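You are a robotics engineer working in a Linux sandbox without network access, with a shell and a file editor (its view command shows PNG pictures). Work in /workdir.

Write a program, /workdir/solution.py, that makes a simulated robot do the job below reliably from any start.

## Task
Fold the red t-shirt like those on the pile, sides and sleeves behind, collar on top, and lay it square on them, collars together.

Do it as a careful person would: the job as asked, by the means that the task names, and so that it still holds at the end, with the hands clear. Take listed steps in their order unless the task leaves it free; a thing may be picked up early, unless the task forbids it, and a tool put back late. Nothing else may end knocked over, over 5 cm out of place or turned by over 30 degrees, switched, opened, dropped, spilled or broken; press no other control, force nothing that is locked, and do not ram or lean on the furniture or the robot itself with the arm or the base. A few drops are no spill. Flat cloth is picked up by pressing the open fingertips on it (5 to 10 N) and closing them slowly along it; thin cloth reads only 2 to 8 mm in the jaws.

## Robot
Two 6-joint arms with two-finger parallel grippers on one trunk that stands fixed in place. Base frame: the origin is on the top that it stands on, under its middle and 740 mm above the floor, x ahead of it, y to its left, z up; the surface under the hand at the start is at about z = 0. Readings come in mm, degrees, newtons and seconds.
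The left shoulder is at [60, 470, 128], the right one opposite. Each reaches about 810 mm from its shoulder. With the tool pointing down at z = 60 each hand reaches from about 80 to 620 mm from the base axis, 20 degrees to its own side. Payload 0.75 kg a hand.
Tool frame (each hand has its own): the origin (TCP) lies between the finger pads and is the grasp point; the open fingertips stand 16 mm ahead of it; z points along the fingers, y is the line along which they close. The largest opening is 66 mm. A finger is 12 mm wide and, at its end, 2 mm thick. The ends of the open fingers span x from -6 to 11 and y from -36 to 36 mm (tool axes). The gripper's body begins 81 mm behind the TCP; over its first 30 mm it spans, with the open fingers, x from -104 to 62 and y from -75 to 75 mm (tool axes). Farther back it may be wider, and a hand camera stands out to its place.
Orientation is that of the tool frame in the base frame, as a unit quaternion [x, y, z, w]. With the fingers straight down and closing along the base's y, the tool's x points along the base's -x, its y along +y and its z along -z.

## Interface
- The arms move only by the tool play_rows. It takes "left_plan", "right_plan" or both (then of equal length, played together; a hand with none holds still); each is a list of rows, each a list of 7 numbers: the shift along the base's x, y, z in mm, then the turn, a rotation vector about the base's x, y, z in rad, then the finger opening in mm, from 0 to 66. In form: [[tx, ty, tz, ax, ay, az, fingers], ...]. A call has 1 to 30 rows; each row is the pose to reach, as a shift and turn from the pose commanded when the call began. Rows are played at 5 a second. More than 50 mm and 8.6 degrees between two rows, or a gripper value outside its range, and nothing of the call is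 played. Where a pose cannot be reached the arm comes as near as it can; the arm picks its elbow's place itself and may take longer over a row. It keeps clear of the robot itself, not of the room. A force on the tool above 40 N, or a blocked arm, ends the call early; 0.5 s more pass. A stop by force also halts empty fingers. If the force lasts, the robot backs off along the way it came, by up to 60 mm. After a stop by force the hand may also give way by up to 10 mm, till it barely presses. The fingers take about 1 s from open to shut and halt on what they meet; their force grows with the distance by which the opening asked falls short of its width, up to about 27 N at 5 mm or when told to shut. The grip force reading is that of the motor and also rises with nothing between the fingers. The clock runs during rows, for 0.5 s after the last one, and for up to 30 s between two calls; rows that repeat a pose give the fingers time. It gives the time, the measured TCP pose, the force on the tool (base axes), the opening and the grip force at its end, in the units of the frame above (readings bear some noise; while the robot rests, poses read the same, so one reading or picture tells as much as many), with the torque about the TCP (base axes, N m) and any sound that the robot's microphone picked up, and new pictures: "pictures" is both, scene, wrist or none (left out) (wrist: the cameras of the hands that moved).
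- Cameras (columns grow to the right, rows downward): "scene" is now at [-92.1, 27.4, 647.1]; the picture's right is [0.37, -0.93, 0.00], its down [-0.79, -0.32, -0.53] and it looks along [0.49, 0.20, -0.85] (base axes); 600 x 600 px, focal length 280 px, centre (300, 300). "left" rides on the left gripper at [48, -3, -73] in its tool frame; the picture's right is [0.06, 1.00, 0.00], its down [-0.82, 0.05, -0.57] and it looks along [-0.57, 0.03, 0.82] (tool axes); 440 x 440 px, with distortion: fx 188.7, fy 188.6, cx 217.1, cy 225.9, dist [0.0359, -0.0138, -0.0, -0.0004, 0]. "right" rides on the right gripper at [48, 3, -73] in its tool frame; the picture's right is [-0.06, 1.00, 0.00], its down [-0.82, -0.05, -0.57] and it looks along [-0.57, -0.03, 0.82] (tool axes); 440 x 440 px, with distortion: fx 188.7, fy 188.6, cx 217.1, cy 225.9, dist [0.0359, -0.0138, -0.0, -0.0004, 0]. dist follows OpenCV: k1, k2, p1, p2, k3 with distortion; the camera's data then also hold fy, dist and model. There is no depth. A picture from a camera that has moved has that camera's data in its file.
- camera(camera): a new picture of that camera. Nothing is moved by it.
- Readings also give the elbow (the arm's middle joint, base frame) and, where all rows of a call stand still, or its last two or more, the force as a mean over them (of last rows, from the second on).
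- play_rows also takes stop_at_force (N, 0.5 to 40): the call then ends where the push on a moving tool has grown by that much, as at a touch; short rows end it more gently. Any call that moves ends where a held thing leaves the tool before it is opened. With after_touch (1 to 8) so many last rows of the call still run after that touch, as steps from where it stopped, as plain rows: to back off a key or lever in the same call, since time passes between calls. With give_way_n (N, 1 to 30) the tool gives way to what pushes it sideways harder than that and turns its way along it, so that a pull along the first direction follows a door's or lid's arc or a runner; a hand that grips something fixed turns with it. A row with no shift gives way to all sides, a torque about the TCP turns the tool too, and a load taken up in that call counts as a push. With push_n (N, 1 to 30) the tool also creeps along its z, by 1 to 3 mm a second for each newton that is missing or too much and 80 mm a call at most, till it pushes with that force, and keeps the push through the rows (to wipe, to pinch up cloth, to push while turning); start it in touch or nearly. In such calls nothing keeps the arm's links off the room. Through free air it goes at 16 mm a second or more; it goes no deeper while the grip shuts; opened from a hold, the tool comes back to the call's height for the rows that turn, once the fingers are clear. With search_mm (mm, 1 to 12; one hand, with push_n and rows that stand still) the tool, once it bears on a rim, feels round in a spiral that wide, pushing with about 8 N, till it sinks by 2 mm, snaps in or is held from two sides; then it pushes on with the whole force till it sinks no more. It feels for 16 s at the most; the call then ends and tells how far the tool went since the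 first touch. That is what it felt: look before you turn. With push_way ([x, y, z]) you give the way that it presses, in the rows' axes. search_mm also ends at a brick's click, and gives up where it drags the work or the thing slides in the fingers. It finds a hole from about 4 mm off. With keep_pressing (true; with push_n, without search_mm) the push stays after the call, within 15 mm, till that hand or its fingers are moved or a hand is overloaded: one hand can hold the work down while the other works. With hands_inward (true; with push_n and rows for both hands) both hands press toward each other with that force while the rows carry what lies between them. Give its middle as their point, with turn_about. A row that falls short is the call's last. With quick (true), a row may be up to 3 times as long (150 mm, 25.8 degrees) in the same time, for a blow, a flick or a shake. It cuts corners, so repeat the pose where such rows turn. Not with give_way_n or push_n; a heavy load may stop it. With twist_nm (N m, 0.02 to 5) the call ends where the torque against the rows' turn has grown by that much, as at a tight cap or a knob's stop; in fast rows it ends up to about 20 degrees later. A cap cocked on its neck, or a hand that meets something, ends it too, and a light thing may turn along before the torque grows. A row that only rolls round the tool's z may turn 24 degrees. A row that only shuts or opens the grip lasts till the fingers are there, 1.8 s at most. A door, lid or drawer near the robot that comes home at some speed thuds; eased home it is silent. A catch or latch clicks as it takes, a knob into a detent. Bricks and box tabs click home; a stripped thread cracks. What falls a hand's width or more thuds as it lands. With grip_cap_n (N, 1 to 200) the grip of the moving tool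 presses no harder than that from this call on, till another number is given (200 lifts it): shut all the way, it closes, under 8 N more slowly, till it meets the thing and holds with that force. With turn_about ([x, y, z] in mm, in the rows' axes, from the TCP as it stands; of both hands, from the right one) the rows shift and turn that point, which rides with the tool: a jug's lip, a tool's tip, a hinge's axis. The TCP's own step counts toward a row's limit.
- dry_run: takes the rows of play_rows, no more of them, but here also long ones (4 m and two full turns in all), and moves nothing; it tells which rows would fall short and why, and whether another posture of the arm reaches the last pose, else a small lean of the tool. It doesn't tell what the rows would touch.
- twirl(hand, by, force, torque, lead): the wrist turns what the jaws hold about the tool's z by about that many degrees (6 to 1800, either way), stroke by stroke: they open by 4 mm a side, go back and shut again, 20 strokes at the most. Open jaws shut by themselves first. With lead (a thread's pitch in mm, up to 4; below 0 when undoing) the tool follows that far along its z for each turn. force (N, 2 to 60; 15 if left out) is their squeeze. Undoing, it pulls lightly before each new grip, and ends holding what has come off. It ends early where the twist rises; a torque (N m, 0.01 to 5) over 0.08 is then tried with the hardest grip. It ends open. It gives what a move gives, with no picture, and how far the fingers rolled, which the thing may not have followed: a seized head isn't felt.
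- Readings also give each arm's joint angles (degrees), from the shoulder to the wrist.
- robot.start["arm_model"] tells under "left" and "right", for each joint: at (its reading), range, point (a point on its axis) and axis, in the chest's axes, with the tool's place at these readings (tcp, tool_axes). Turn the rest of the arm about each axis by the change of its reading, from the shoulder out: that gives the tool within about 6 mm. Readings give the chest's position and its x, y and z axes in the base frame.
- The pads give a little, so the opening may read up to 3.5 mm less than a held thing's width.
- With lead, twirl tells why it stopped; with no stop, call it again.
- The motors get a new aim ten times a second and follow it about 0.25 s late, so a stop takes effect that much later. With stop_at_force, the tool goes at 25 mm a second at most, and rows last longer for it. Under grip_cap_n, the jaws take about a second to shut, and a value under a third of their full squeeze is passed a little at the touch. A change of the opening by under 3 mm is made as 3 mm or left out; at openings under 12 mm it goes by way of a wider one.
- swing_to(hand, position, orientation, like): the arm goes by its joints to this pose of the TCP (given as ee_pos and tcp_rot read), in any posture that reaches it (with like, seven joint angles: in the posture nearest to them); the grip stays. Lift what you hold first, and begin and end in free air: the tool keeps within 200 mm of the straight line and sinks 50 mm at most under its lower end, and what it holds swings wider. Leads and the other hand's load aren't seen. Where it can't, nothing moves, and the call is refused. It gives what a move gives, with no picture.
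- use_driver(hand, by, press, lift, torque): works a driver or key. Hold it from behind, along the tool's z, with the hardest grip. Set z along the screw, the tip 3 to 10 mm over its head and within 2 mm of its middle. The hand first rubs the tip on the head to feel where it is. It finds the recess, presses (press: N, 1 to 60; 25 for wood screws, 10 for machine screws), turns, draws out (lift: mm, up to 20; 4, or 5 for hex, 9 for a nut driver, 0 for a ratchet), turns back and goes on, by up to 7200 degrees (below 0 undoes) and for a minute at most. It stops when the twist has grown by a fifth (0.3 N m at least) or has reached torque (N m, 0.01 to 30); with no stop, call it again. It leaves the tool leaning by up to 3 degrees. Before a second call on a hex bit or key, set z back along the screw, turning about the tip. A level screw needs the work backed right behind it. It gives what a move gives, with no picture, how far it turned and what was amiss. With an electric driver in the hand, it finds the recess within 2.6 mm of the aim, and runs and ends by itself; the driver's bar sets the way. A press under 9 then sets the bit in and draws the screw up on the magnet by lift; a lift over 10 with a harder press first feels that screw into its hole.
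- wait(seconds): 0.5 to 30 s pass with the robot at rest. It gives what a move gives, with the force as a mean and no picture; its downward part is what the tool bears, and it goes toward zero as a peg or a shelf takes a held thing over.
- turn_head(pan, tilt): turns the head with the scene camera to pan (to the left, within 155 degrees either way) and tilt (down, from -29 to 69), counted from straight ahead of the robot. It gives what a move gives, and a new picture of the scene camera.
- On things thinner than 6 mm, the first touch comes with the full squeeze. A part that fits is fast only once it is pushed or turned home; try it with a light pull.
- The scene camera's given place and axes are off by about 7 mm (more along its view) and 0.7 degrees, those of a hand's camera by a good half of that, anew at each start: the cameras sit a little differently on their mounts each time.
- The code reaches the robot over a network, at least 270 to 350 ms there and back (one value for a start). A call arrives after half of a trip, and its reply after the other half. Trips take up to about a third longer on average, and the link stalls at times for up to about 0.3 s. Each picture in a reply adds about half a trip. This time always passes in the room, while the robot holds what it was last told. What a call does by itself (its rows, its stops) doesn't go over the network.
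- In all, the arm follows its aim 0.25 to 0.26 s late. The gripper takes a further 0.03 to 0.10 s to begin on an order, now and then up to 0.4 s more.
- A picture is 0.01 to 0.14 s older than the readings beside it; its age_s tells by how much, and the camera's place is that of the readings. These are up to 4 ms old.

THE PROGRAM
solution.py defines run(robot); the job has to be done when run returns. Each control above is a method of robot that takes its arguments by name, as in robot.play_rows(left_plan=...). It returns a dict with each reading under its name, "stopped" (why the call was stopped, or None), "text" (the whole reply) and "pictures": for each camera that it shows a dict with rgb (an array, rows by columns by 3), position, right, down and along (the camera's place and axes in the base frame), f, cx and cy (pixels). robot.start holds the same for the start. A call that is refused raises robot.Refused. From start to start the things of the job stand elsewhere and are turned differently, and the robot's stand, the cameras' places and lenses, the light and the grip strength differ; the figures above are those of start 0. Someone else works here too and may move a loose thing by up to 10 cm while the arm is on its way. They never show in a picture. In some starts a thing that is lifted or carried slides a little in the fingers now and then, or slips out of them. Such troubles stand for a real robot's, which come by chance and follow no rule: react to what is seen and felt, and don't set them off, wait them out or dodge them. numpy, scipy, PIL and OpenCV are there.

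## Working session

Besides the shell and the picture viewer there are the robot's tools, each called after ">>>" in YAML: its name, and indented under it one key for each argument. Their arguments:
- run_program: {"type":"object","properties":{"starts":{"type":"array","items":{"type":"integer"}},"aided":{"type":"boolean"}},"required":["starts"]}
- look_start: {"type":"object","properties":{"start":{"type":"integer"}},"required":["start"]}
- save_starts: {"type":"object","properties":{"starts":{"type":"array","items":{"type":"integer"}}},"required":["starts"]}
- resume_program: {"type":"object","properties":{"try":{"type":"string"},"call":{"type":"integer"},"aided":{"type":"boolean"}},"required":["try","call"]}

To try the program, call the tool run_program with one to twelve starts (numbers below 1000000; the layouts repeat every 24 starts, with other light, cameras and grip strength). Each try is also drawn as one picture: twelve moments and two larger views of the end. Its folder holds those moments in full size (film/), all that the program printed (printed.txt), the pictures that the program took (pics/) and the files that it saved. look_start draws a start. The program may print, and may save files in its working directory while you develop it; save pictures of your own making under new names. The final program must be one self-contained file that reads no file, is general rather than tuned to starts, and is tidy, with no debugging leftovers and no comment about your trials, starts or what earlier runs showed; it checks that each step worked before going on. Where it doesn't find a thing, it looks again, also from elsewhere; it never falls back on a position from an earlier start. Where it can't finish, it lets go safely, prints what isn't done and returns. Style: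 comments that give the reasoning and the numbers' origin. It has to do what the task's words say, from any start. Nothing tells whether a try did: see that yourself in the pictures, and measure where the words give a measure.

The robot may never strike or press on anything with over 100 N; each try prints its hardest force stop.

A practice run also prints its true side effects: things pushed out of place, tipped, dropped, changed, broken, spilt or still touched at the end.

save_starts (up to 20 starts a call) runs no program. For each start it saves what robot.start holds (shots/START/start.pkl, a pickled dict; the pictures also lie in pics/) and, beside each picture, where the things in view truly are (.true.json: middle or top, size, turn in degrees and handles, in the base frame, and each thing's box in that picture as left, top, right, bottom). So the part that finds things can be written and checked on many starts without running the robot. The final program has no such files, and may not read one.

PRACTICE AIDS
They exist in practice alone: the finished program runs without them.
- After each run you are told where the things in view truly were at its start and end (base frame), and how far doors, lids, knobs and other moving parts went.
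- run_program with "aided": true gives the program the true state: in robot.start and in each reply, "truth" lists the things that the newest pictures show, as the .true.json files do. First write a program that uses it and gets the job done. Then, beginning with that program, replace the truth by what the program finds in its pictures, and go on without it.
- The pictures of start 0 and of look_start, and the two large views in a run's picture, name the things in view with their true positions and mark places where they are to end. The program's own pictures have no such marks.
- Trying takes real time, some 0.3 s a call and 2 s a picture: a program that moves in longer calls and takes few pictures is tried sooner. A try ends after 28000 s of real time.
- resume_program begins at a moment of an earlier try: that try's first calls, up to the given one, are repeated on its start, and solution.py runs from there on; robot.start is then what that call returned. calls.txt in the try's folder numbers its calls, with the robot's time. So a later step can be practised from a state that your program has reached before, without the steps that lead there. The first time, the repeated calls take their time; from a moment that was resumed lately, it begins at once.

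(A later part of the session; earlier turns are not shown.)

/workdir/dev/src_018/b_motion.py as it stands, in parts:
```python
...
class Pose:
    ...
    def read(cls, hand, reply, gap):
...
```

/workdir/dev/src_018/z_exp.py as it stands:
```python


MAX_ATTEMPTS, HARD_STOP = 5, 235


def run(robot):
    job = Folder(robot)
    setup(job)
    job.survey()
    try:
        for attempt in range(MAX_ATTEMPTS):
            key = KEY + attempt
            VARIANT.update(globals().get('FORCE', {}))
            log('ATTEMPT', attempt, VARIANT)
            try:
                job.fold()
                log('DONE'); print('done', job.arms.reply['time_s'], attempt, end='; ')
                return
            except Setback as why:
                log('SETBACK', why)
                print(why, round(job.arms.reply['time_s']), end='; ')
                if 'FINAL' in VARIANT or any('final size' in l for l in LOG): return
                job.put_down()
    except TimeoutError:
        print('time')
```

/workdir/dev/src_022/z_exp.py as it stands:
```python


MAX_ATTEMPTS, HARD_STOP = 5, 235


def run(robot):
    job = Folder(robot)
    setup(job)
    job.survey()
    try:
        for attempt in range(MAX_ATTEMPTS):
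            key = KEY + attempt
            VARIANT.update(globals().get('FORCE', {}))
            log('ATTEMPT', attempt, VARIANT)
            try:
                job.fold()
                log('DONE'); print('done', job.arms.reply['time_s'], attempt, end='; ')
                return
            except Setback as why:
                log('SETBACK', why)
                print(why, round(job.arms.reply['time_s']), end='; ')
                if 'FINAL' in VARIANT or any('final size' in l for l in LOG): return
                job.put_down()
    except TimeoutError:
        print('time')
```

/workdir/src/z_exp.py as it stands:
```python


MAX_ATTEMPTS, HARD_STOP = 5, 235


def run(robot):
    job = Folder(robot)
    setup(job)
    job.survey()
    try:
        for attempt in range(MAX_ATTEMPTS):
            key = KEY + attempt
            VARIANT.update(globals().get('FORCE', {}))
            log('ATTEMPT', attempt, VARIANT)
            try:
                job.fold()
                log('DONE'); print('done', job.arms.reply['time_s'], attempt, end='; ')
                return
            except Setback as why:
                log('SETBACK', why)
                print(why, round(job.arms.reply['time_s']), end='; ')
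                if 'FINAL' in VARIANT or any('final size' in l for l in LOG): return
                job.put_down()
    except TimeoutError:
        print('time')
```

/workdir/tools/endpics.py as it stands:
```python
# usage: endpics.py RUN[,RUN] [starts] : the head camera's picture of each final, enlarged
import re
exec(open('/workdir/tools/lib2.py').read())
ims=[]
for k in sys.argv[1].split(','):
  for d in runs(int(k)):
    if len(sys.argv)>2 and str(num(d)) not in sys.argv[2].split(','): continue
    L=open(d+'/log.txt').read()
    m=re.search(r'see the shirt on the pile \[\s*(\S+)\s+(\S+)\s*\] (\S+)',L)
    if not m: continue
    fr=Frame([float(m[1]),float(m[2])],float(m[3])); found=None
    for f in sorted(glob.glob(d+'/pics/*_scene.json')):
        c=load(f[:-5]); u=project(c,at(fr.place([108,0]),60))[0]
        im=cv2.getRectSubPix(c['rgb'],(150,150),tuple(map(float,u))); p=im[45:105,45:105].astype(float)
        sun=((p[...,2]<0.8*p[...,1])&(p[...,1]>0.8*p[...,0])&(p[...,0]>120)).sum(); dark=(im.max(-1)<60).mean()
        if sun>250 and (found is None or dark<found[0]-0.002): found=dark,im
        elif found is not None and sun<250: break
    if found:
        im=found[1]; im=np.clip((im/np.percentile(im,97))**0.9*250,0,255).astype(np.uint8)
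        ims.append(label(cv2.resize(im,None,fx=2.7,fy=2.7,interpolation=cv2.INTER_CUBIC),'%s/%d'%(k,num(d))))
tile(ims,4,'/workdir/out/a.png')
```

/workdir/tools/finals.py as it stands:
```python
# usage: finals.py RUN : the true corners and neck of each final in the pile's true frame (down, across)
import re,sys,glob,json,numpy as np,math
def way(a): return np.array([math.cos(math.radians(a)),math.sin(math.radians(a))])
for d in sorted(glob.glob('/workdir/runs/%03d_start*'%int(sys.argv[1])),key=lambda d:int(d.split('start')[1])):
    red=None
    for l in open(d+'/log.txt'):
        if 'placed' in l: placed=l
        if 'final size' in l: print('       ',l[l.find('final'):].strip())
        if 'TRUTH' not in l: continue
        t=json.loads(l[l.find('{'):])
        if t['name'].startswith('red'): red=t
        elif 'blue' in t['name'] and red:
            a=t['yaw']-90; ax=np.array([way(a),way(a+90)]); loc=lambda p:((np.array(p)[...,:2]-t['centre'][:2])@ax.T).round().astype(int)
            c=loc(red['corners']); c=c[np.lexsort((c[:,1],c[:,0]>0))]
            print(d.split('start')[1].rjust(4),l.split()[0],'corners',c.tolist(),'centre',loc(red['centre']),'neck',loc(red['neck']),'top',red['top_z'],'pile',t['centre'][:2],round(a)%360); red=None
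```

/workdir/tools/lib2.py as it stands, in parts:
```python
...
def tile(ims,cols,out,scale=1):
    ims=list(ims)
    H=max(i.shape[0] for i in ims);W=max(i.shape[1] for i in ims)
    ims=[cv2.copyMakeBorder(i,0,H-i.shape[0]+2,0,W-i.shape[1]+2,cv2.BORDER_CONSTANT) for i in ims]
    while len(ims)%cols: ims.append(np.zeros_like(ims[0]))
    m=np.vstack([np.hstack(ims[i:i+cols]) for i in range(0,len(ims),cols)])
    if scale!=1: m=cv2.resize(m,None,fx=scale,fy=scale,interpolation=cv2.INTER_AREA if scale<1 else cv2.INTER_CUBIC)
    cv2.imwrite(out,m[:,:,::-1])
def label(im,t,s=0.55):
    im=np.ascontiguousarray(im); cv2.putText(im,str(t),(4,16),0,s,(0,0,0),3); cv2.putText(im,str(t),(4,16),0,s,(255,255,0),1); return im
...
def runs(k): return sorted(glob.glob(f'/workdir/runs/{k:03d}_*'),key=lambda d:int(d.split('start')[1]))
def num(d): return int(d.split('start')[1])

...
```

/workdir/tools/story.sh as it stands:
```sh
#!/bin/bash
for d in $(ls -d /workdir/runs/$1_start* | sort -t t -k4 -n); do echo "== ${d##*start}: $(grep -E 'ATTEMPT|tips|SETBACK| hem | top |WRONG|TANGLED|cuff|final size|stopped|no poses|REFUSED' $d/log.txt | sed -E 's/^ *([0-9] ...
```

>>> run_program:
  starts: [49,27,30,32,37,43,59,47,28,39,46,26]
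  aided: true

```text
start 49: the program ran to its end; ended at 236 s after 71 calls; force stops 0; side effects: child tee is still touched; picture: runs/022_start49/film.png
truly, at the start (base frame, mm): red t-shirt middle [90.0, 149.0, 32.0], its own corners (two of the hem, then the upper outer ends) [[44.0, 151.0, 2.0], [90.0, 135.0, 1.0], [141.0, 72.0, 1.0], [78.0, 257.0, 4.0]], the middle of its top edge [140.0, 176.0, 2.0], 21% lying open; softener bottle middle [550.0, -560.0, 125.0], turned -98.0 degrees; laundry soap middle [560.0, -450.0, 18.0], turned -78.0 degrees; folded blue t-shirt middle [118.0, -197.0, 31.0], turned -79.0 degrees; folded green t-shirt middle [120.0, -199.0, 10.0], turned -82.0 degrees
truly, at the end (base frame, mm): red t-shirt middle [278.0, 63.0, 8.0], its own corners (two of the hem, then the upper outer ends) [[484.0, -6.0, 21.0], [477.0, -16.0, 13.0], [163.0, 147.0, 11.0], [174.0, 71.0, 34.0]], the middle of its top edge [92.0, 125.0, 2.0], 48% lying open; folded blue t-shirt middle [118.0, -197.0, 31.0], turned -79.0 degrees; folded green t-shirt middle [120.0, -199.0, 10.0], turned -82.0 degrees; laundry soap middle [560.0, -450.0, 18.0], turned -78.0 degrees
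the cloth is not where it was seen 27; time

start 27: the program ran to its end; ended at 200 s after 61 calls; force stops 0; side effects: none; picture: runs/022_start27/film.png
truly, at the start (base frame, mm): red t-shirt middle [169.0, 197.0, 32.0], its own corners (two of the hem, then the upper outer ends) [[124.0, 209.0, 2.0], [165.0, 183.0, 1.0], [200.0, 110.0, 1.0], [182.0, 305.0, 4.0]], the middle of its top edge [224.0, 212.0, 2.0], 21% lying open; softener bottle middle [600.0, -510.0, 125.0], turned -98.0 degrees; laundry soap middle [610.0, -400.0, 18.0], turned -78.0 degrees; folded blue t-shirt middle [182.0, -163.0, 31.0], turned -92.0 degrees; folded green t-shirt middle [180.0, -174.0, 10.0], turned -95.0 degrees
truly, at the end (base frame, mm): red t-shirt middle [170.0, -145.0, 57.0], its own corners (two of the hem, then the upper outer ends) [[228.0, -110.0, 46.0], [227.0, -183.0, 50.0], [250.0, -89.0, 56.0], [204.0, -180.0, 52.0]], the middle of its top edge [303.0, -143.0, 35.0], 26% lying open; folded blue t-shirt middle [182.0, -163.0, 31.0], turned -92.0 degrees; folded green t-shirt middle [180.0, -174.0, 10.0], turned -95.0 degrees; plastic bowl middle [540.0, 650.0, 48.0], turned -90.0 degrees; softener bottle middle [600.0, -510.0, 125.0], turned -98.0 degrees; laundry soap middle [610.0, -400.0, 18.0], turned -78.0 degrees
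the shirt does not lie square on the pile 199;

start 30: the program ran to its end; ended at 235 s after 67 calls; force stops 0; side effects: child tee is still touched; picture: runs/022_start30/film.png
truly, at the start (base frame, mm): red t-shirt middle [129.0, 221.0, 32.0], its own corners (two of the hem, then the upper outer ends) [[85.0, 237.0, 2.0], [124.0, 208.0, 1.0], [154.0, 133.0, 1.0], [149.0, 328.0, 4.0]], the middle of its top edge [185.0, 233.0, 2.0], 21% lying open; softener bottle middle [550.0, -510.0, 125.0], turned -98.0 degrees; laundry soap middle [560.0, -400.0, 18.0], turned -78.0 degrees; plastic bowl middle [490.0, 650.0, 48.0], turned -90.0 degrees; folded blue t-shirt middle [215.0, -131.0, 31.0], turned -76.0 degrees; folded green t-shirt middle [217.0, -133.0, 10.0], turned -78.0 degrees
truly, at the end (base frame, mm): red t-shirt middle [435.0, 185.0, 16.0], its own corners (two of the hem, then the upper outer ends) [[412.0, 131.0, 6.0], [538.0, -23.0, 2.0], [242.0, 60.0, 7.0], [496.0, 411.0, 86.0]], the middle of its top edge [321.0, 304.0, 2.0], 69% lying open; folded blue t-shirt middle [215.0, -131.0, 31.0], turned -76.0 degrees; folded green t-shirt middle [217.0, -133.0, 10.0], turned -78.0 degrees; plastic bowl middle [490.0, 650.0, 48.0], turned -90.0 degrees
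time

start 32: the program ran to its end; ended at 181 s after 58 calls; force stops 0; side effects: none; picture: runs/022_start32/film.png
truly, at the start (base frame, mm): red t-shirt middle [74.0, 167.0, 32.0], its own corners (two of the hem, then the upper outer ends) [[28.0, 173.0, 2.0], [72.0, 153.0, 1.0], [117.0, 86.0, 1.0], [71.0, 276.0, 4.0]], the middle of its top edge [126.0, 190.0, 2.0], 21% lying open; softener bottle middle [550.0, -460.0, 125.0], turned -98.0 degrees; laundry soap middle [560.0, -350.0, 18.0], turned -78.0 degrees; folded blue t-shirt middle [134.0, -191.0, 31.0], turned -71.0 degrees; folded green t-shirt middle [137.0, -197.0, 10.0], turned -73.0 degrees
truly, at the end (base frame, mm): red t-shirt middle [125.0, -204.0, 55.0], its own corners (two of the hem, then the upper outer ends) [[156.0, -108.0, 48.0], [220.0, -262.0, 34.0], [205.0, -169.0, 51.0], [142.0, -171.0, 51.0]], the middle of its top edge [240.0, -153.0, 43.0], 31% lying open; folded blue t-shirt middle [134.0, -191.0, 31.0], turned -71.0 degrees; folded green t-shirt middle [137.0, -197.0, 10.0], turned -73.0 degrees; plastic bowl middle [490.0, 700.0, 48.0], turned -90.0 degrees; softener bottle middle [550.0, -460.0, 125.0], turned -98.0 degrees; laundry soap middle [560.0, -350.0, 18.0], turned -78.0 degrees
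the shirt does not lie square on the pile 180;

start 37: the program ran to its end; ended at 165 s after 55 calls; force stops 1, the hardest at 46 N; side effects: none; picture: runs/022_start37/film.png
truly, at the start (base frame, mm): red t-shirt middle [56.0, 166.0, 32.0], its own corners (two of the hem, then the upper outer ends) [[15.0, 187.0, 2.0], [50.0, 154.0, 1.0], [70.0, 75.0, 1.0], [90.0, 269.0, 4.0]], the middle of its top edge [113.0, 170.0, 2.0], 21% lying open; softener bottle middle [450.0, -560.0, 125.0], turned -98.0 degrees; laundry soap middle [460.0, -450.0, 18.0], turned -78.0 degrees; plastic bowl middle [390.0, 600.0, 48.0], turned -90.0 degrees
truly, at the end (base frame, mm): red t-shirt middle [60.0, -206.0, 54.0], its own corners (two of the hem, then the upper outer ends) [[144.0, -133.0, 15.0], [95.0, -299.0, 52.0], [144.0, -213.0, 46.0], [139.0, -173.0, 43.0]], the middle of its top edge [160.0, -278.0, 39.0], 34% lying open; plastic bowl middle [390.0, 600.0, 48.0], turned -90.0 degrees; softener bottle middle [450.0, -560.0, 125.0], turned -98.0 degrees; laundry soap middle [460.0, -450.0, 18.0], turned -78.0 degrees; folded blue t-shirt middle [64.0, -201.0, 31.0], turned -109.0 degrees; folded green t-shirt middle [59.0, -206.0, 10.0], turned -112.0 degrees
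the shirt does not lie square on the pile 163;

start 43: the program ran to its end; ended at 170 s after 55 calls; force stops 0; side effects: none; picture: runs/022_start43/film.png
truly, at the start (base frame, mm): red t-shirt middle [81.0, 205.0, 32.0], its own corners (two of the hem, then the upper outer ends) [[37.0, 192.0, 2.0], [85.0, 191.0, 1.0], [153.0, 146.0, 1.0], [37.0, 304.0, 4.0]], the middle of its top edge [121.0, 246.0, 2.0], 21% lying open; softener bottle middle [550.0, -460.0, 125.0], turned -98.0 degrees; laundry soap middle [560.0, -350.0, 18.0], turned -78.0 degrees
truly, at the end (base frame, mm): red t-shirt middle [47.0, -187.0, 56.0], its own corners (two of the hem, then the upper outer ends) [[118.0, -175.0, 58.0], [91.0, -255.0, 47.0], [130.0, -168.0, 62.0], [103.0, -196.0, 55.0]], the middle of its top edge [170.0, -205.0, 43.0], 27% lying open; folded blue t-shirt middle [63.0, -192.0, 31.0], turned -108.0 degrees; plastic bowl middle [490.0, 700.0, 48.0], turned -90.0 degrees; softener bottle middle [550.0, -460.0, 125.0], turned -98.0 degrees; folded green t-shirt middle [58.0, -198.0, 10.0], turned -110.0 degrees; laundry soap middle [560.0, -350.0, 18.0], turned -78.0 degrees
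done 169.1 0;

start 59: the program ran to its end; ended at 181 s after 55 calls; force stops 0; side effects: none; picture: runs/022_start59/film.png
truly, at the start (base frame, mm): red t-shirt middle [174.0, 90.0, 32.0], its own corners (two of the hem, then the upper outer ends) [[128.0, 86.0, 2.0], [176.0, 76.0, 1.0], [234.0, 20.0, 1.0], [148.0, 195.0, 4.0]], the middle of its top edge [220.0, 124.0, 2.0], 21% lying open; softener bottle middle [600.0, -510.0, 125.0], turned -98.0 degrees; laundry soap middle [610.0, -400.0, 18.0], turned -78.0 degrees; folded blue t-shirt middle [78.0, -225.0, 31.0], turned -87.0 degrees; folded green t-shirt middle [79.0, -232.0, 10.0], turned -90.0 degrees; plastic bowl middle [540.0, 650.0, 48.0], turned -90.0 degrees
truly, at the end (base frame, mm): red t-shirt middle [61.0, -225.0, 60.0], its own corners (two of the hem, then the upper outer ends) [[135.0, -181.0, 45.0], [142.0, -259.0, 43.0], [126.0, -186.0, 65.0], [94.0, -277.0, 70.0]], the middle of its top edge [160.0, -224.0, 43.0], 24% lying open; folded blue t-shirt middle [78.0, -225.0, 31.0], turned -87.0 degrees; folded green t-shirt middle [79.0, -232.0, 10.0], turned -90.0 degrees; plastic bowl middle [540.0, 650.0, 48.0], turned -90.0 degrees; softener bottle middle [600.0, -510.0, 125.0], turned -98.0 degrees; laundry soap middle [610.0, -400.0, 18.0], turned -78.0 degrees
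done 179.8 0;

start 47: the program ran to its end; ended at 190 s after 58 calls; force stops 0; side effects: none; picture: runs/022_start47/film.png
truly, at the start (base frame, mm): red t-shirt middle [85.0, 159.0, 32.0], its own corners (two of the hem, then the upper outer ends) [[39.0, 159.0, 2.0], [85.0, 145.0, 1.0], [138.0, 83.0, 1.0], [71.0, 266.0, 4.0]], the middle of its top edge [135.0, 187.0, 2.0], 21% lying open; softener bottle middle [550.0, -560.0, 125.0], turned -98.0 degrees; laundry soap middle [560.0, -450.0, 18.0], turned -78.0 degrees; folded blue t-shirt middle [104.0, -200.0, 31.0], turned -69.0 degrees; folded green t-shirt middle [107.0, -207.0, 10.0], turned -72.0 degrees
truly, at the end (base frame, mm): red t-shirt middle [89.0, -217.0, 55.0], its own corners (two of the hem, then the upper outer ends) [[114.0, -87.0, 55.0], [166.0, -243.0, 46.0], [155.0, -159.0, 50.0], [131.0, -219.0, 56.0]], the middle of its top edge [208.0, -180.0, 43.0], 31% lying open; plastic bowl middle [490.0, 600.0, 48.0], turned -90.0 degrees; folded blue t-shirt middle [104.0, -200.0, 31.0], turned -69.0 degrees; folded green t-shirt middle [107.0, -207.0, 10.0], turned -72.0 degrees; softener bottle middle [550.0, -560.0, 125.0], turned -98.0 degrees; laundry soap middle [560.0, -450.0, 18.0], turned -78.0 degrees
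the shirt does not lie square on the pile 189;

start 28: the program ran to its end; ended at 178 s after 55 calls; force stops 0; side effects: none; picture: runs/022_start28/film.png
truly, at the start (base frame, mm): red t-shirt middle [93.0, 211.0, 32.0], its own corners (two of the hem, then the upper outer ends) [[48.0, 223.0, 2.0], [89.0, 197.0, 1.0], [125.0, 125.0, 1.0], [105.0, 319.0, 4.0]], the middle of its top edge [148.0, 227.0, 2.0], 21% lying open; softener bottle middle [500.0, -510.0, 125.0], turned -98.0 degrees; laundry soap middle [510.0, -400.0, 18.0], turned -78.0 degrees; folded blue t-shirt middle [79.0, -213.0, 31.0], turned -97.0 degrees
truly, at the end (base frame, mm): red t-shirt middle [71.0, -208.0, 52.0], its own corners (two of the hem, then the upper outer ends) [[155.0, -104.0, 23.0], [108.0, -304.0, 44.0], [142.0, -220.0, 59.0], [123.0, -204.0, 44.0]], the middle of its top edge [196.0, -223.0, 36.0], 34% lying open; plastic bowl middle [440.0, 650.0, 48.0], turned -90.0 degrees; softener bottle middle [500.0, -510.0, 125.0], turned -98.0 degrees; folded blue t-shirt middle [79.0, -212.0, 31.0], turned -99.0 degrees; folded green t-shirt middle [76.0, -225.0, 10.0], turned -102.0 degrees; laundry soap middle [510.0, -400.0, 18.0], turned -78.0 degrees
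the shirt does not lie square on the pile 177;

start 39: the program ran to its end; ended at 177 s after 55 calls; force stops 0; side effects: none; picture: runs/022_start39/film.png
truly, at the start (base frame, mm): red t-shirt middle [112.0, 170.0, 32.0], its own corners (two of the hem, then the upper outer ends) [[68.0, 186.0, 2.0], [107.0, 156.0, 1.0], [135.0, 80.0, 1.0], [134.0, 276.0, 4.0]], the middle of its top edge [168.0, 180.0, 2.0], 21% lying open; softener bottle middle [550.0, -560.0, 125.0], turned -98.0 degrees; laundry soap middle [560.0, -450.0, 18.0], turned -78.0 degrees; plastic bowl middle [490.0, 600.0, 48.0], turned -90.0 degrees; folded blue t-shirt middle [213.0, -150.0, 31.0], turned -81.0 degrees; folded green t-shirt middle [215.0, -152.0, 10.0], turned -83.0 degrees
truly, at the end (base frame, mm): red t-shirt middle [170.0, -149.0, 56.0], its own corners (two of the hem, then the upper outer ends) [[230.0, -114.0, 47.0], [254.0, -158.0, 43.0], [252.0, -109.0, 45.0], [210.0, -165.0, 53.0]], the middle of its top edge [288.0, -127.0, 43.0], 27% lying open; plastic bowl middle [490.0, 600.0, 48.0], turned -90.0 degrees; folded blue t-shirt middle [213.0, -150.0, 31.0], turned -81.0 degrees; folded green t-shirt middle [215.0, -152.0, 10.0], turned -83.0 degrees; softener bottle middle [550.0, -560.0, 125.0], turned -98.0 degrees; laundry soap middle [560.0, -450.0, 18.0], turned -78.0 degrees
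the shirt does not lie square on the pile 176;

start 46: the program ran to its end; ended at 173 s after 55 calls; force stops 0; side effects: none; picture: runs/022_start46/film.png
truly, at the start (base frame, mm): red t-shirt middle [152.0, 136.0, 32.0], its own corners (two of the hem, then the upper outer ends) [[107.0, 145.0, 2.0], [149.0, 122.0, 1.0], [188.0, 51.0, 1.0], [159.0, 244.0, 4.0]], the middle of its top edge [206.0, 154.0, 2.0], 21% lying open; softener bottle middle [550.0, -460.0, 125.0], turned -98.0 degrees; laundry soap middle [560.0, -350.0, 18.0], turned -78.0 degrees; plastic bowl middle [490.0, 700.0, 48.0], turned -90.0 degrees
truly, at the end (base frame, mm): red t-shirt middle [87.0, -177.0, 56.0], its own corners (two of the hem, then the upper outer ends) [[160.0, -123.0, 45.0], [160.0, -224.0, 48.0], [159.0, -125.0, 53.0], [140.0, -193.0, 54.0]], the middle of its top edge [209.0, -169.0, 42.0], 27% lying open; plastic bowl middle [490.0, 700.0, 48.0], turned -90.0 degrees; folded blue t-shirt middle [93.0, -181.0, 31.0], turned -94.0 degrees; folded green t-shirt middle [91.0, -193.0, 10.0], turned -97.0 degrees; softener bottle middle [550.0, -460.0, 125.0], turned -98.0 degrees; laundry soap middle [560.0, -350.0, 18.0], turned -78.0 degrees
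done 172.1 0;

start 26: the program ran to its end; ended at 178 s after 55 calls; force stops 0; side effects: none; picture: runs/022_start26/film.png
truly, at the start (base frame, mm): red t-shirt middle [51.0, 211.0, 32.0], its own corners (two of the hem, then the upper outer ends) [[5.0, 208.0, 2.0], [52.0, 197.0, 1.0], [110.0, 141.0, 1.0], [26.0, 317.0, 4.0]], the middle of its top edge [97.0, 245.0, 2.0], 21% lying open; softener bottle middle [500.0, -510.0, 125.0], turned -98.0 degrees; laundry soap middle [510.0, -400.0, 18.0], turned -78.0 degrees; folded blue t-shirt middle [176.0, -184.0, 31.0], turned -64.0 degrees; folded green t-shirt middle [178.0, -194.0, 10.0], turned -67.0 degrees
truly, at the end (base frame, mm): red t-shirt middle [163.0, -186.0, 54.0], its own corners (two of the hem, then the upper outer ends) [[177.0, -62.0, 37.0], [248.0, -198.0, 46.0], [217.0, -119.0, 47.0], [196.0, -203.0, 50.0]], the middle of its top edge [272.0, -119.0, 41.0], 31% lying open; plastic bowl middle [440.0, 650.0, 48.0], turned -90.0 degrees; softener bottle middle [500.0, -510.0, 125.0], turned -98.0 degrees; folded blue t-shirt middle [174.0, -185.0, 31.0], turned -64.0 degrees; folded green t-shirt middle [178.0, -194.0, 10.0], turned -67.0 degrees; laundry soap middle [510.0, -400.0, 18.0], turned -78.0 degrees
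done 176.5 0;
```

```bash
cd /workdir; mv dev/src_018 dev/src_022; tools/story.sh 022; python3 tools/finals.py 022; for d in $(ls -d runs/022_start* | sort -t t -k4 -n); do echo "== $d"; awk '/see the half fold/{f=1} f' $d/log.txt | grep -E 'half fold|pinch |pinched|stopped|placed|leans|pile now' | head -12 | sed -E 's/^ *[0-9.]+ #[0-9]+ //; s/real [0-9]+ //; s/\[\[-?[0-9]+, -?[0-9]+, -?[0-9]+\].*//; s/from \[[^]]*\] -?[0-9]+//; s/, nan//g' | cut -c1-190; done; python3 tools/endpics.py 022
```

```text
== 26: ;  @3 A0;top -1 6.4;tips 424;hem 1.2;top 1 1.8;FINAL;
== 27: ;  @3 A0;top 1 6.6;tips 397;hem 2.4;top 1 1.0;FINAL;SETBACK the shirt does not lie square on the pile;
== 28: ;  @3 A0;top 1 5.7;tips 455;hem 2.3;top 1 2.5;FINAL;SETBACK the shirt does not lie square on the pile;
== 30: ;  @3 A0;top 1 5.6;tips 379;tips 380;tips 353;tips 353;tips 382;hem 5.5;top 1 4.6;cuff (194, 80));hem 4.6;top -1 5.7;cuff (42, 82));hem 6.4;top 1 4.1;cuff (92, 118));hem 5.9;top 1 4.5;cuff (194, 114));TANGLED;tips 400;hem 6.1;top -1 1.4;hem 1.0;top 1 1.6;WRONG WAY UP;tips 410;hem 6.0;top -1 1.3;
== 32: ;  @3 A0;top 1 6.5;tips 427;hem 1.7;top 1 1.5;FINAL;SETBACK the shirt does not lie square on the pile;
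== 37: ;  @3 A0;top -1 6.2;STOP limit at 46 N;tips 411;hem 2.2;top 1 1.4;FINAL;SETBACK the shirt does not lie square on the pile;
== 39: ;  @3 A0;top 1 6.3;tips 406;hem 2.3;top 1 1.7;FINAL;SETBACK the shirt does not lie square on the pile;
== 43: ;  @3 A0;top -1 6.4;tips 439;hem 1.3;top 1 1.8;FINAL;
== 46: ;  @3 A0;top 1 7.5;tips 429;hem 1.8;top 1 1.5;FINAL;
== 47: ;  @3 A0;top 1 6.9;tips 444;hem 2.6;top 1 2.4;FINAL;SETBACK the shirt does not lie square on the pile;
== 49: ;  @3 A0;top 1 7.6;tips 219;tips 181;SETBACK the cloth is not where it was seen
  @30 A1;top -1 4.5;tips 383;hem 2.6;top 1 1.2;WRONG WAY UP;tips 433;hem 5.7;top -1 2.9;hem 2.1;top 1 1.5;
== 59: ;  @3 A0;top -1 7.5;tips 383;hem 2.0;top 1 1.3;FINAL;
  26 176.5 corners [[-110, -87], [-106, 94], [107, -92], [101, 79]] centre [10 -4] neck [-117  -16] top 75.0 pile [174.0, -185.0] 206
        final size [ 5. 19.] turn -2 off [[-8.0, -2.0, -3.0, 3.0], [-16.0, 3.0, -22.0, -4.0]] proud [ 3. 14.  2.  1.]
  27 199.2 corners [[-131, -79], [-118, 63], [114, -81], [101, 55]] centre [ 13 -18] neck [-120  -24] top 86.0 pile [182.0, -163.0] 178
        final size [ 11. -24.] turn 2 off [[-4.0, -11.0, 6.0, -0.0], [-9.0, -33.0, 0.0, -24.0]] proud [8. 1. 3. 4.]
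  28 176.9 corners [[-107, -103], [-101, 117], [113, -89], [109, 85]] centre [ 9 -3] neck [-117   -7] top 73.0 pile [79.0, -212.0] 171
        final size [15. 38.] turn 1 off [[-7.0, -12.0, 8.0, 2.0], [-25.0, 13.0, -19.0, 19.0]] proud [5. 8. 2. 8.]
  32 179.9 corners [[-91, -84], [-90, 122], [112, -75], [108, 89]] centre [13  9] neck [-113   -1] top 78.0 pile [134.0, -191.0] 199
        final size [12. 27.] turn 4 off [[-1.0, -14.0, 11.0, -3.0], [-10.0, 16.0, 4.0, 31.0]] proud [5. 2. 1. 7.]
  37 163.3 corners [[-109, -84], [-100, 119], [95, -89], [106, 85]] centre [2 6] neck [-116   42] top 82.0 pile [64.0, -201.0] 161
        final size [ 5. 47.] turn -7 off [[-19.0, 8.0, -15.0, 11.0], [-9.0, 36.0, -36.0, 9.0]] proud [ 3. 11.  2.  9.]
  39 176.0 corners [[-68, -89], [-69, 97], [139, -94], [132, 65]] centre [42 -8] neck [-78 -11] top 79.0 pile [213.0, -150.0] 189
        final size [ 2. -8.] turn -2 off [[26.0, 32.0, 27.0, 33.0], [2.0, -6.0, -5.0, -14.0]] proud [ 5.  5.  2. 11.]
  43 169.1 corners [[-116, -76], [-103, 85], [113, -78], [109, 78]] centre [17  0] neck [-106  -21] top 80.0 pile [63.0, -192.0] 162
        final size [  2. -10.] turn 0 off [[2.0, 2.0, 4.0, 4.0], [8.0, -2.0, 7.0, -3.0]] proud [6. 2. 1. 8.]
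  46 172.1 corners [[-108, -89], [-113, 78], [112, -66], [99, 72]] centre [ 6 -4] neck [-115  -20] top 78.0 pile [93.0, -181.0] 176
        final size [ 5. -8.] turn 7 off [[2.0, -19.0, 4.0, -17.0], [-7.0, -16.0, 20.0, 11.0]] proud [ 5.  1.  2. 10.]
  47 189.0 corners [[-96, -75], [-90, 106], [122, -70], [125, 83]] centre [20 10] neck [-104   19] top 76.0 pile [104.0, -200.0] 201
        final size [17. 29.] turn -4 off [[-9.0, 7.0, 8.0, 23.0], [4.0, 32.0, -13.0, 15.0]] proud [ 4. 12.  1.  3.]
  59 179.8 corners [[-74, -80], [-75, 101], [106, -88], [113, 57]] centre [17 -1] neck [-82   3] top 85.0 pile [78.0, -225.0] 183
        final size [-18. -11.] turn -3 off [[14.0, 24.0, -4.0, 6.0], [15.0, 3.0, 3.0, -8.0]] proud [2. 3. 2. 8.]
== runs/022_start26
see the half fold [ 84. 181.] -36  3.1 [[-88.0, -82.0], [79.0, 86.0]] [[5.0, 6.0, 20.0], [215.0, 217.0, 219.0]]
pinch left [288. 107.] closing -36 yaw -126 [-24. -34.] guess [  8. -15.] shift [  6. -23.]
pinched l [288. 101.  15.] F[ 3. -1. 10.] w4.5/32.9
pinch right [222.  15.] closing -36 yaw 54 [13.  8.] guess [ 14. -12.] shift [ 18. -18.]
pinched r [227.  14.  10.] F[-0.  2. 10.] w4.5/33.0
pile now [0. 0.] 0
placed 188 203 l [  54. -167.   61.] F[ 1. 13.  3.] w3.6/33.3 r [ 104. -263.   59.] F[0. 2. 3.] w3.6/32.8 
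leans [array([  6., -34.]), array([29., 18.])] 30
== runs/022_start27
see the half fold [94. 79.] -12  6.0 [[-84.0, -83.0], [79.0, 77.0]] [[-12.0, -13.0, -18.0], [215.0, 214.0, 215.0]]
pinch left [306.  80.] closing -12 yaw 66 [-14. -32.] guess [-12.  -8.] shift [-2. -4.]
pinched l [310.  80.  12.] F[-1. -0. 10.] w2.9/24.8
pinch left [300.  77.] closing -12 yaw 66 [-18. -34.] guess [-6. -5.] shift [-2.  3.]
pinched l [306.  73.  12.] F[-1.  1. 12.] w3.4/24.8
pinch left [294.  73.] closing -12 yaw 66 [-21. -36.] guess [-4. -2.] shift [-2. 12.]
pinched l [298.  75.  12.] F[-4.  3. 12.] w6.2/11.5
pinch right [284. -18.] closing -12 yaw 78 [ 3. 14.] guess [-8. -6.] shift [ 6. 18.]
pinched r [292.   1.  12.] F[ 0.  1. 10.] w6.0/25.2
pile now [ 0. -0.] 0
placed 200 210 l [  85. -114.   63.] F[ 1. 11.  1.] w4.4/24.4 r [  82. -191.   59.] F[-1.  1.  6.] w5.5/24.9 
leans [array([  7., -25.]), array([37., 23.])] 28
== runs/022_start28
see the half fold [ 93. 127.] -27  3.8 [[-87.0, -87.0], [86.0, 88.0]] [[-9.0, -10.0, -16.0], [214.0, 216.0, 216.0]]
pinch left [304.  86.] closing -27 yaw -117 [-16. -31.] guess [-22. -14.] shift [-18.  -8.]
pinched l [304.  84.  13.] F[-2.  2. 11.] w4.5/32.7
pinch right [251. -17.] closing -27 yaw 63 [ 9. 19.] guess [-13. -15.] shift [ -5. -13.]
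pinched r [255. -10.   7.] F[-0.  1.  9.] w4.8/33.0
pile now [ 2. -0.] 0
placed 196 208 l [  -2. -138.   61.] F[0. 2. 5.] w3.8/33.8 r [ -16. -249.   60.] F[4. 1. 2.] w3.8/33.3 
leans [array([-16., -22.]), array([35.,  4.])] 29
== runs/022_start30
== runs/022_start32
see the half fold [111.  90.] -12  3.4 [[-88.0, -86.0], [88.0, 83.0]] [[-1.0, -4.0, -9.0], [215.0, 216.0, 217.0]]
pinch left [326.  99.] closing -12 yaw -102 [ -6. -27.] guess [-7. -7.] shift [ 3. -9.]
pinched l [332.  95.  15.] F[-0. -0. 11.] w5.1/32.8
pinch right [302. -10.] closing -12 yaw 78 [ 8. 34.] guess [ 5. -5.] shift [ 7. -7.]
pinched r [301.  -5.  12.] F[-2. -1.  9.] w5.0/32.9
pile now [1. 1.] 0
placed 189 204 l [  24. -171.   64.] F[ 2. -6.  6.] w4.5/33.4 r [  60. -272.   60.] F[-1.  2.  5.] w4.2/33.1 
leans [array([ -3., -28.]), array([30., 19.])] 35
== runs/022_start37
see the half fold [ 60. 171.] -36  3.1 [[-87.0, -81.0], [86.0, 84.0]] [[-1.0, 7.0, 8.0], [217.0, 218.0, 214.0]]
pinch left [260.  93.] closing -36 yaw 54 [ -8. -11.] guess [4. 7.] shift [ 2. 11.]
pinched l [260.  93.   3.] F[ 1.  0. 10.] w3.8/25.0
pinch right [199.   8.] closing -36 yaw 54 [16. 23.] guess [8. 4.] shift [ 6. -6.]
pinched r [197.   9.  10.] F[-1.  2. 10.] w6.4/25.7
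pile now [2. 0.] 0
placed 182 201 l [  -5. -112.   59.] F[-1. 15. -3.] w3.2/25.2 r [ -43. -219.   59.] F[ 5. -3.  5.] w5.6/25.2 
leans [array([-13., -13.]), array([36., -4.])] 28
== runs/022_start39
see the half fold [ 87. 157.] -19  5.7 [[-85.0, -82.0, -2.0], [74.0, 78.0, 79.0]] [[4.0, 11.0, 10.0], [220.0, 229.0, 232.0]]
pinch left [310. 137.] closing -19 yaw -109 [-11. -33.] guess [ -3. -11.] shift [-17. -11.]
pinched l [303. 133.  12.] F[-1.  1. 11.] w8.6/31.7
pinch right [275.  34.] closing -19 yaw 71 [ 7. 20.] guess [ -4. -11.] shift [ -6. -21.]
pinched r [274.  32.   6.] F[-1.  2. 10.] w5.6/32.4
pile now [0. 1.] -1
placed 195 207 l [104. -97.  59.] F[ 0. 12.  1.] w7.8/28.5 r [ 124. -207.   61.] F[-1.  0.  6.] w5.0/32.7 
leans [array([ 16., -25.]), array([30., 29.])] 23
== runs/022_start43
see the half fold [ 88. 128.] -15  5.8 [[-88.0, -86.0], [66.0, 67.0]] [[5.0, 4.0, -2.0], [219.0, 222.0, 217.0]]
pinch left [301. 114.] closing -15 yaw 75 [ -5. -20.] guess [17. -6.] shift [15. -4.]
pinched l [301. 111.   9.] F[-2.  1.  9.] w5.5/32.6
pinch right [276.  20.] closing -15 yaw 75 [ 7. 27.] guess [21. -1.] shift [13. -3.]
pinched r [270.  24.   7.] F[-2. -2.  9.] w6.2/33.4
pile now [-0.  0.] 0
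placed 190 204 l [ -25. -114.   66.] F[-1. -6.  5.] w4.7/32.9 r [ -54. -209.   58.] F[ 5. -2.  4.] w5.7/32.9 
leans [array([-20., -16.]), array([36.,  1.])] 26
== runs/022_start46
see the half fold [105. 135.] -16  6.0 [[-87.0, -85.0], [66.0, 66.0]] [[-11.0, -2.0, 4.0], [217.0, 216.0, 215.0]]
pinch left [315. 115.] closing -16 yaw -106 [ -8. -27.] guess [7. 6.] shift [ 1. 12.]
pinched l [313. 116.   7.] F[-3.  1. 11.] w3.9/33.5
pinch right [288.  21.] closing -16 yaw 74 [10. 34.] guess [4. 8.] shift [10.  8.]
pinched r [294.  25.  17.] F[-0. -1. 10.] w6.2/33.3
pile now [ 1. -1.] 0
placed 189 204 l [ -13. -127.   63.] F[ 1. -1.  4.] w3.0/32.6 r [ -14. -221.   61.] F[ 4. -5.  1.] w5.5/32.9 
leans [array([-11., -22.]), array([37., 10.])] 22
== runs/022_start47
see the half fold [ 89. 118.] -15  3.7 [[-90.0, -85.0, -81.0], [91.0, 85.0, 22.0]] [[5.0, 11.0, 11.0], [237.0, 233.0, 224.0]]
pinch left [317. 114.] closing -15 yaw -105 [ -7. -27.] guess [-9. -7.] shift [-3.  1.]
pinched l [318. 113.  12.] F[-1. -0.  8.] w4.0/28.9
pinch right [288.   7.] closing -15 yaw 75 [ 9. 34.] guess [-10.  -0.] shift [ -8. -10.]
pinched r [288.   6.   7.] F[ 0.  2. 10.] w6.6/29.1
pile now [4. 1.] -1
placed 196 207 l [ -10. -179.   64.] F[ 2. 12.  3.] w3.3/29.5 r [  33. -285.   60.] F[-2.  2.  5.] w5.9/29.3 
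leans [array([-15., -28.]), array([31., 17.])] 31
== runs/022_start49
== runs/022_start59
see the half fold [91.  2.] 3  3.9 [[-84.0, -83.0], [85.0, 79.0]] [[18.0, 13.0, 18.0], [213.0, 216.0, 215.0]]
pinch left [294.  61.] closing 3 yaw -87 [  1. -28.] guess [3. 1.] shift [ 1. -1.]
pinched l [295.  59.  15.] F[-3.  3. 10.] w5.0/32.8
pinch right [299. -42.] closing 3 yaw 93 [-2. 35.] guess [ 1. -3.] shift [ 5. -9.]
pinched r [302. -40.  15.] F[-1.  1. 10.] w6.5/32.8
pile now [0. 0.] 0
placed 171 195 l [ -13. -170.   66.] F[ 1. 11.  6.] w4.8/32.8 r [ -10. -269.   60.] F[1. 0. 4.] w6.0/33.0 
leans [array([-13., -26.]), array([34., 10.])] 34
```

View /workdir/out/a.png

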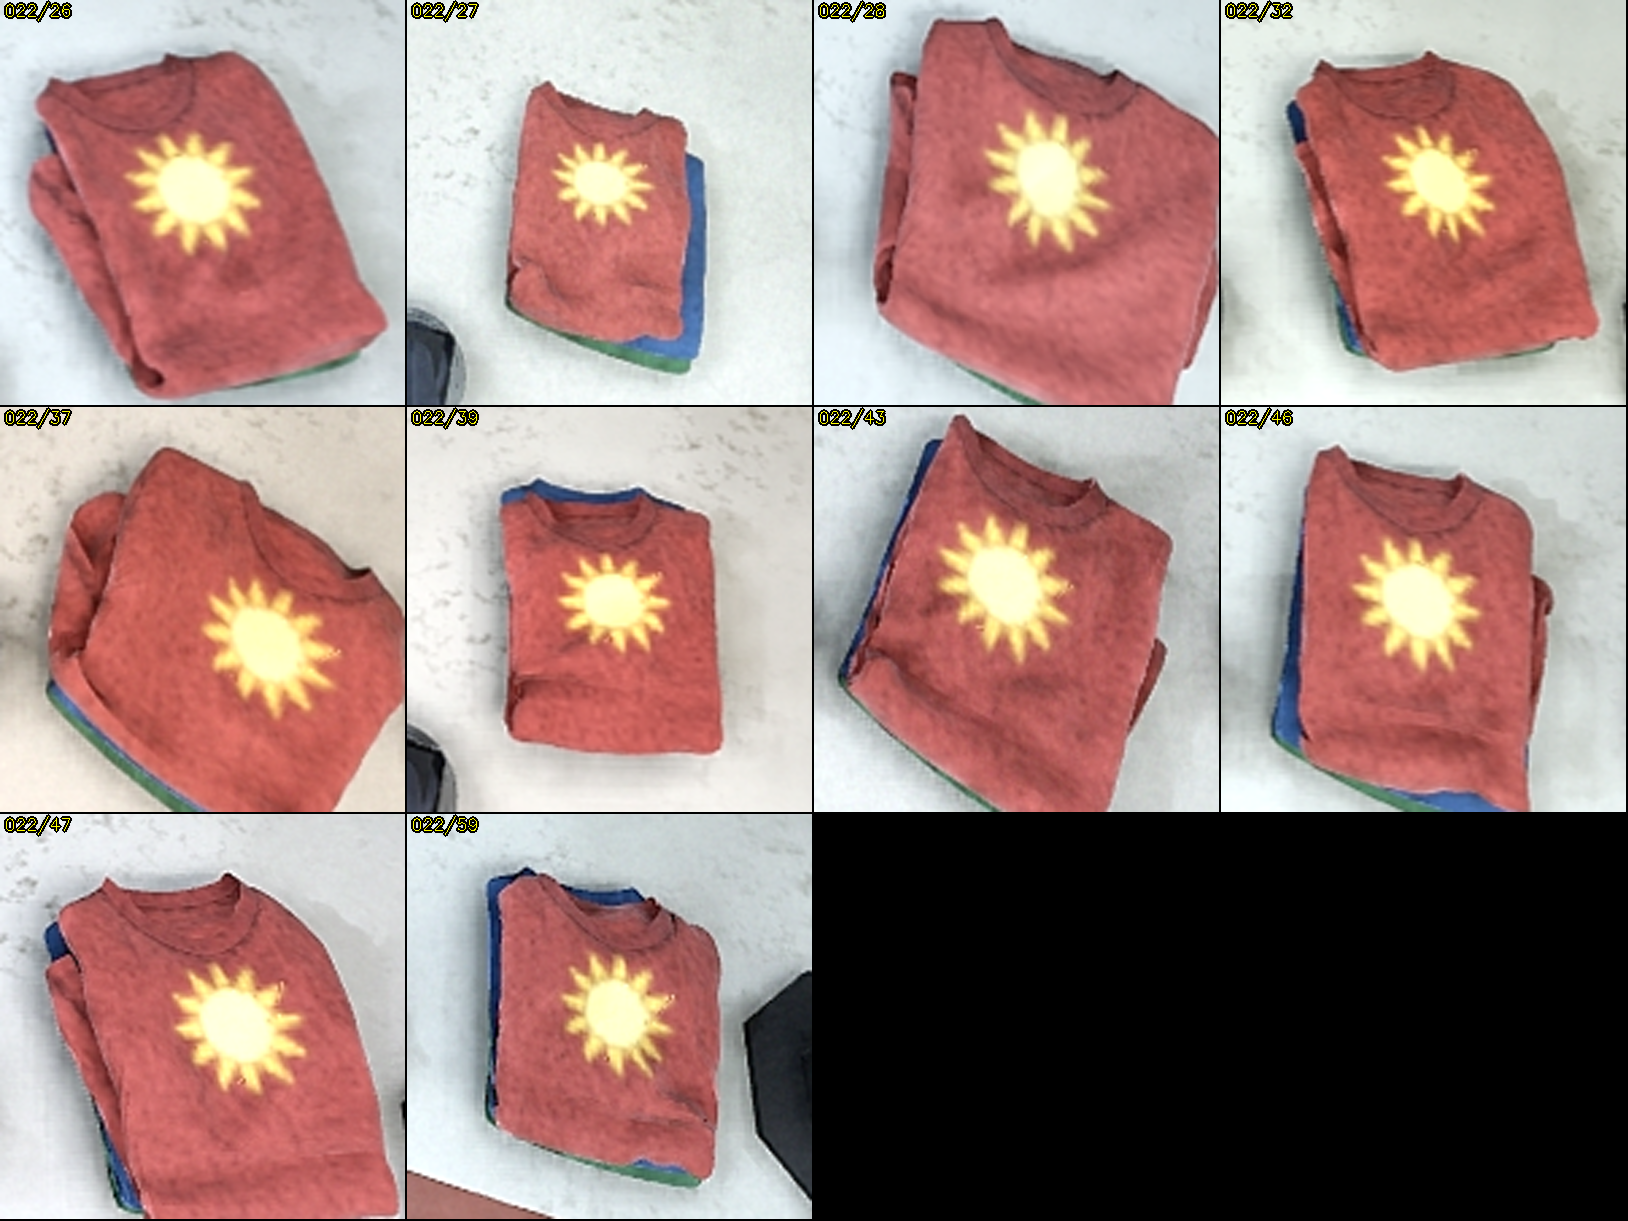

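```bash
cd /workdir; cat dev/src_016/z_exp.py | sed -n 8,20p; diff dev/src_016/e_skills.py src/e_skills.py | grep -v '^---' | head -90; cat > /tmp/pp.py <<'E'
exec(open('/workdir/tools/lib2.py').read())
ims=[]
for r in (22,16):
  for d in runs(r):
    fs=sorted(glob.glob(d+'/snap_*rawlifted.jpg'))[:1]
    for f in fs:
        im=cv2.imread(f)[:,:,::-1].astype(int); red=(im[...,0]>1.45*im[...,1])&(im[...,0]>70)
        red[300:]=0
        n,l,st,c=cv2.connectedComponentsWithStats(red.astype(np.uint8)); k=1+np.argmax(st[1:,4])
        ims.append(label(cv2.resize(cv2.getRectSubPix(im.astype(np.uint8),(150,150),tuple(c[k])),None,fx=2.4,fy=2.4,interpolation=cv2.INTER_CUBIC),f'{r} {num(d)}'))
tile(ims,5,'out/a.png')
E
python3 /tmp/pp.py
```

```text
    setup(job)
    job.survey()
    done = 0
    try:
        for attempt in range(MAX_ATTEMPTS):
            key = KEY + attempt
            VARIANT.update(spot=[[95, 15], [42, 0]][key % 2], back=[0, 14][key // 2 % 2], drag=[6, 14][key // 4 % 2])
            VARIANT.update(globals().get('FORCE', {}))
            log('ATTEMPT', attempt, VARIANT)
            try:
                job.fold()
                log('DONE'); print('done', job.arms.reply['time_s'], attempt, end='; ')
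                done += 1
10a11,12
> # The least that the jaws read on a pleat of one ply, of front and back, and of these with a flap.
> ONE_PLY, TWO_PLIES, FOUR_PLIES = 1.4, 2.65, 3.5
18,19c20,21
<     to find the place again. A new try goes farther `inward`. Of the two yaws that close
<     the same way, one `facing` the given heading is preferred."""
>     to find the place again. If the jaws read under `least`, a new try goes farther `inward`.
>     Of the two yaws that close the same way, one `facing` the given heading is preferred."""
22c24
<                  both_plies=False, facing=None):
>                  least=0, facing=None):
24c26
<         self.inward, self.floor, self.thick, self.width, self.both_plies = way(inward), floor, thick, width, both_plies
>         self.inward, self.floor, self.thick, self.width, self.least = way(inward), floor, thick, width, least
43c45
<         self.sightings, self.failed_starts = [], 0
>         self.sightings = []
132c134
<         gaps = norms(left[:, None, :, None] - right[None, :, None]) - HAND_BALLS[:, 3] - HAND_BALLS[:, 3:]
>         gaps = lambda z: (norms(left[:, None, :, None] - right[None, :, None] + [0, 0, z]) - BALL_PAIRS).min((2, 3))
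134c136,137
<         drawbacks[gaps.min((2, 3)) < HANDS_APART] = np.inf
>         drawbacks += 5 * np.maximum(0, HANDS_APART - 4 - np.minimum(gaps(HOVER), gaps(-HOVER)))   # one pinches first
>         drawbacks[gaps(0) < HANDS_APART] = np.inf
142,144c145,147
<         goal = lambda p, z: to(at(p.tip, z), p.yaw, p.lean, p.gap)
<         return self.arms.move(Leg(up), Leg({h: goal(p, high) for h, p in poses.items()}, 600, swing=True),
<                               Leg({h: goal(p, p.tip[2]) for h, p in poses.items()}, 400), pictures=pictures)
>         over = {h: to_pose(p.moved([0, 0, high - p.tip[2]])) for h, p in poses.items()}
>         return self.arms.move(Leg(up), Leg(over, 600, swing=True), Leg({h: to_pose(p) for h, p in poses.items()}, 400),
>                               pictures=pictures)
158c161,166
<         self.arms.room.pile = find_pile(self.picture(), self.table, 2.5) or self.pile
>         self.arms.room.pile = self.pile_now(2.5)
> 
>     def pile_now(self, max_error):
>         """With its collar hidden the pile fits either way round, so a large turn is not believed."""
>         pile = find_pile(self.picture(), self.table, max_error)
>         return pile if pile and not (self.pile and abs(wrap(pile.angle - self.pile.angle)) > 60) else self.pile
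166,167c174,175
<         hover = {h: p.moved([0, 0, HOVER + grips[h].thick - 6]) for h, p in poses.items()}
<         self.approach(hover, 'wrist')
>         hover = lambda hand: poses[hand].moved([0, 0, HOVER + grips[hand].thick - 6])
>         self.approach({h: hover(h) for h in grips}, 'wrist')
172,173c180,183
<                     self.approach({hand: hover[hand]}, 'wrist')
<                     grip.spot += 5 * grip.inward
>                     # The fingers are 100 mm long; they swing inward and the hand stays clear of the other.
>                     grip.spot += 7 * grip.inward
>                     poses[hand] = poses[hand].moved(at(7 * grip.inward, 0), 4 * grip.inward)
>                     self.arms.move(Leg({hand: to_pose(hover(hand))}, 150), Leg(), pictures='wrist')
175c185
<                 if self.arms.holds(hand) and (not grip.both_plies or self.arms.holds_both_plies(hand)):
>                 if self.arms.holds(hand) and self.arms.thickness(hand) > grip.least:
196c206
<     def let_go(self, *hands, aside=(0, 0)):
>     def let_go(self, *hands):
201c211
<         self.arms.move(Leg({h: to(by=at(aside, gap / 2 * abs(turn.apply([0, 1, 0])[2])), gap=gap) for h, turn in turns.items()}),
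>         self.arms.move(Leg({h: to(by=[0, 0, gap / 2 * abs(turn.apply([0, 1, 0])[2])], gap=gap) for h, turn in turns.items()}),
```

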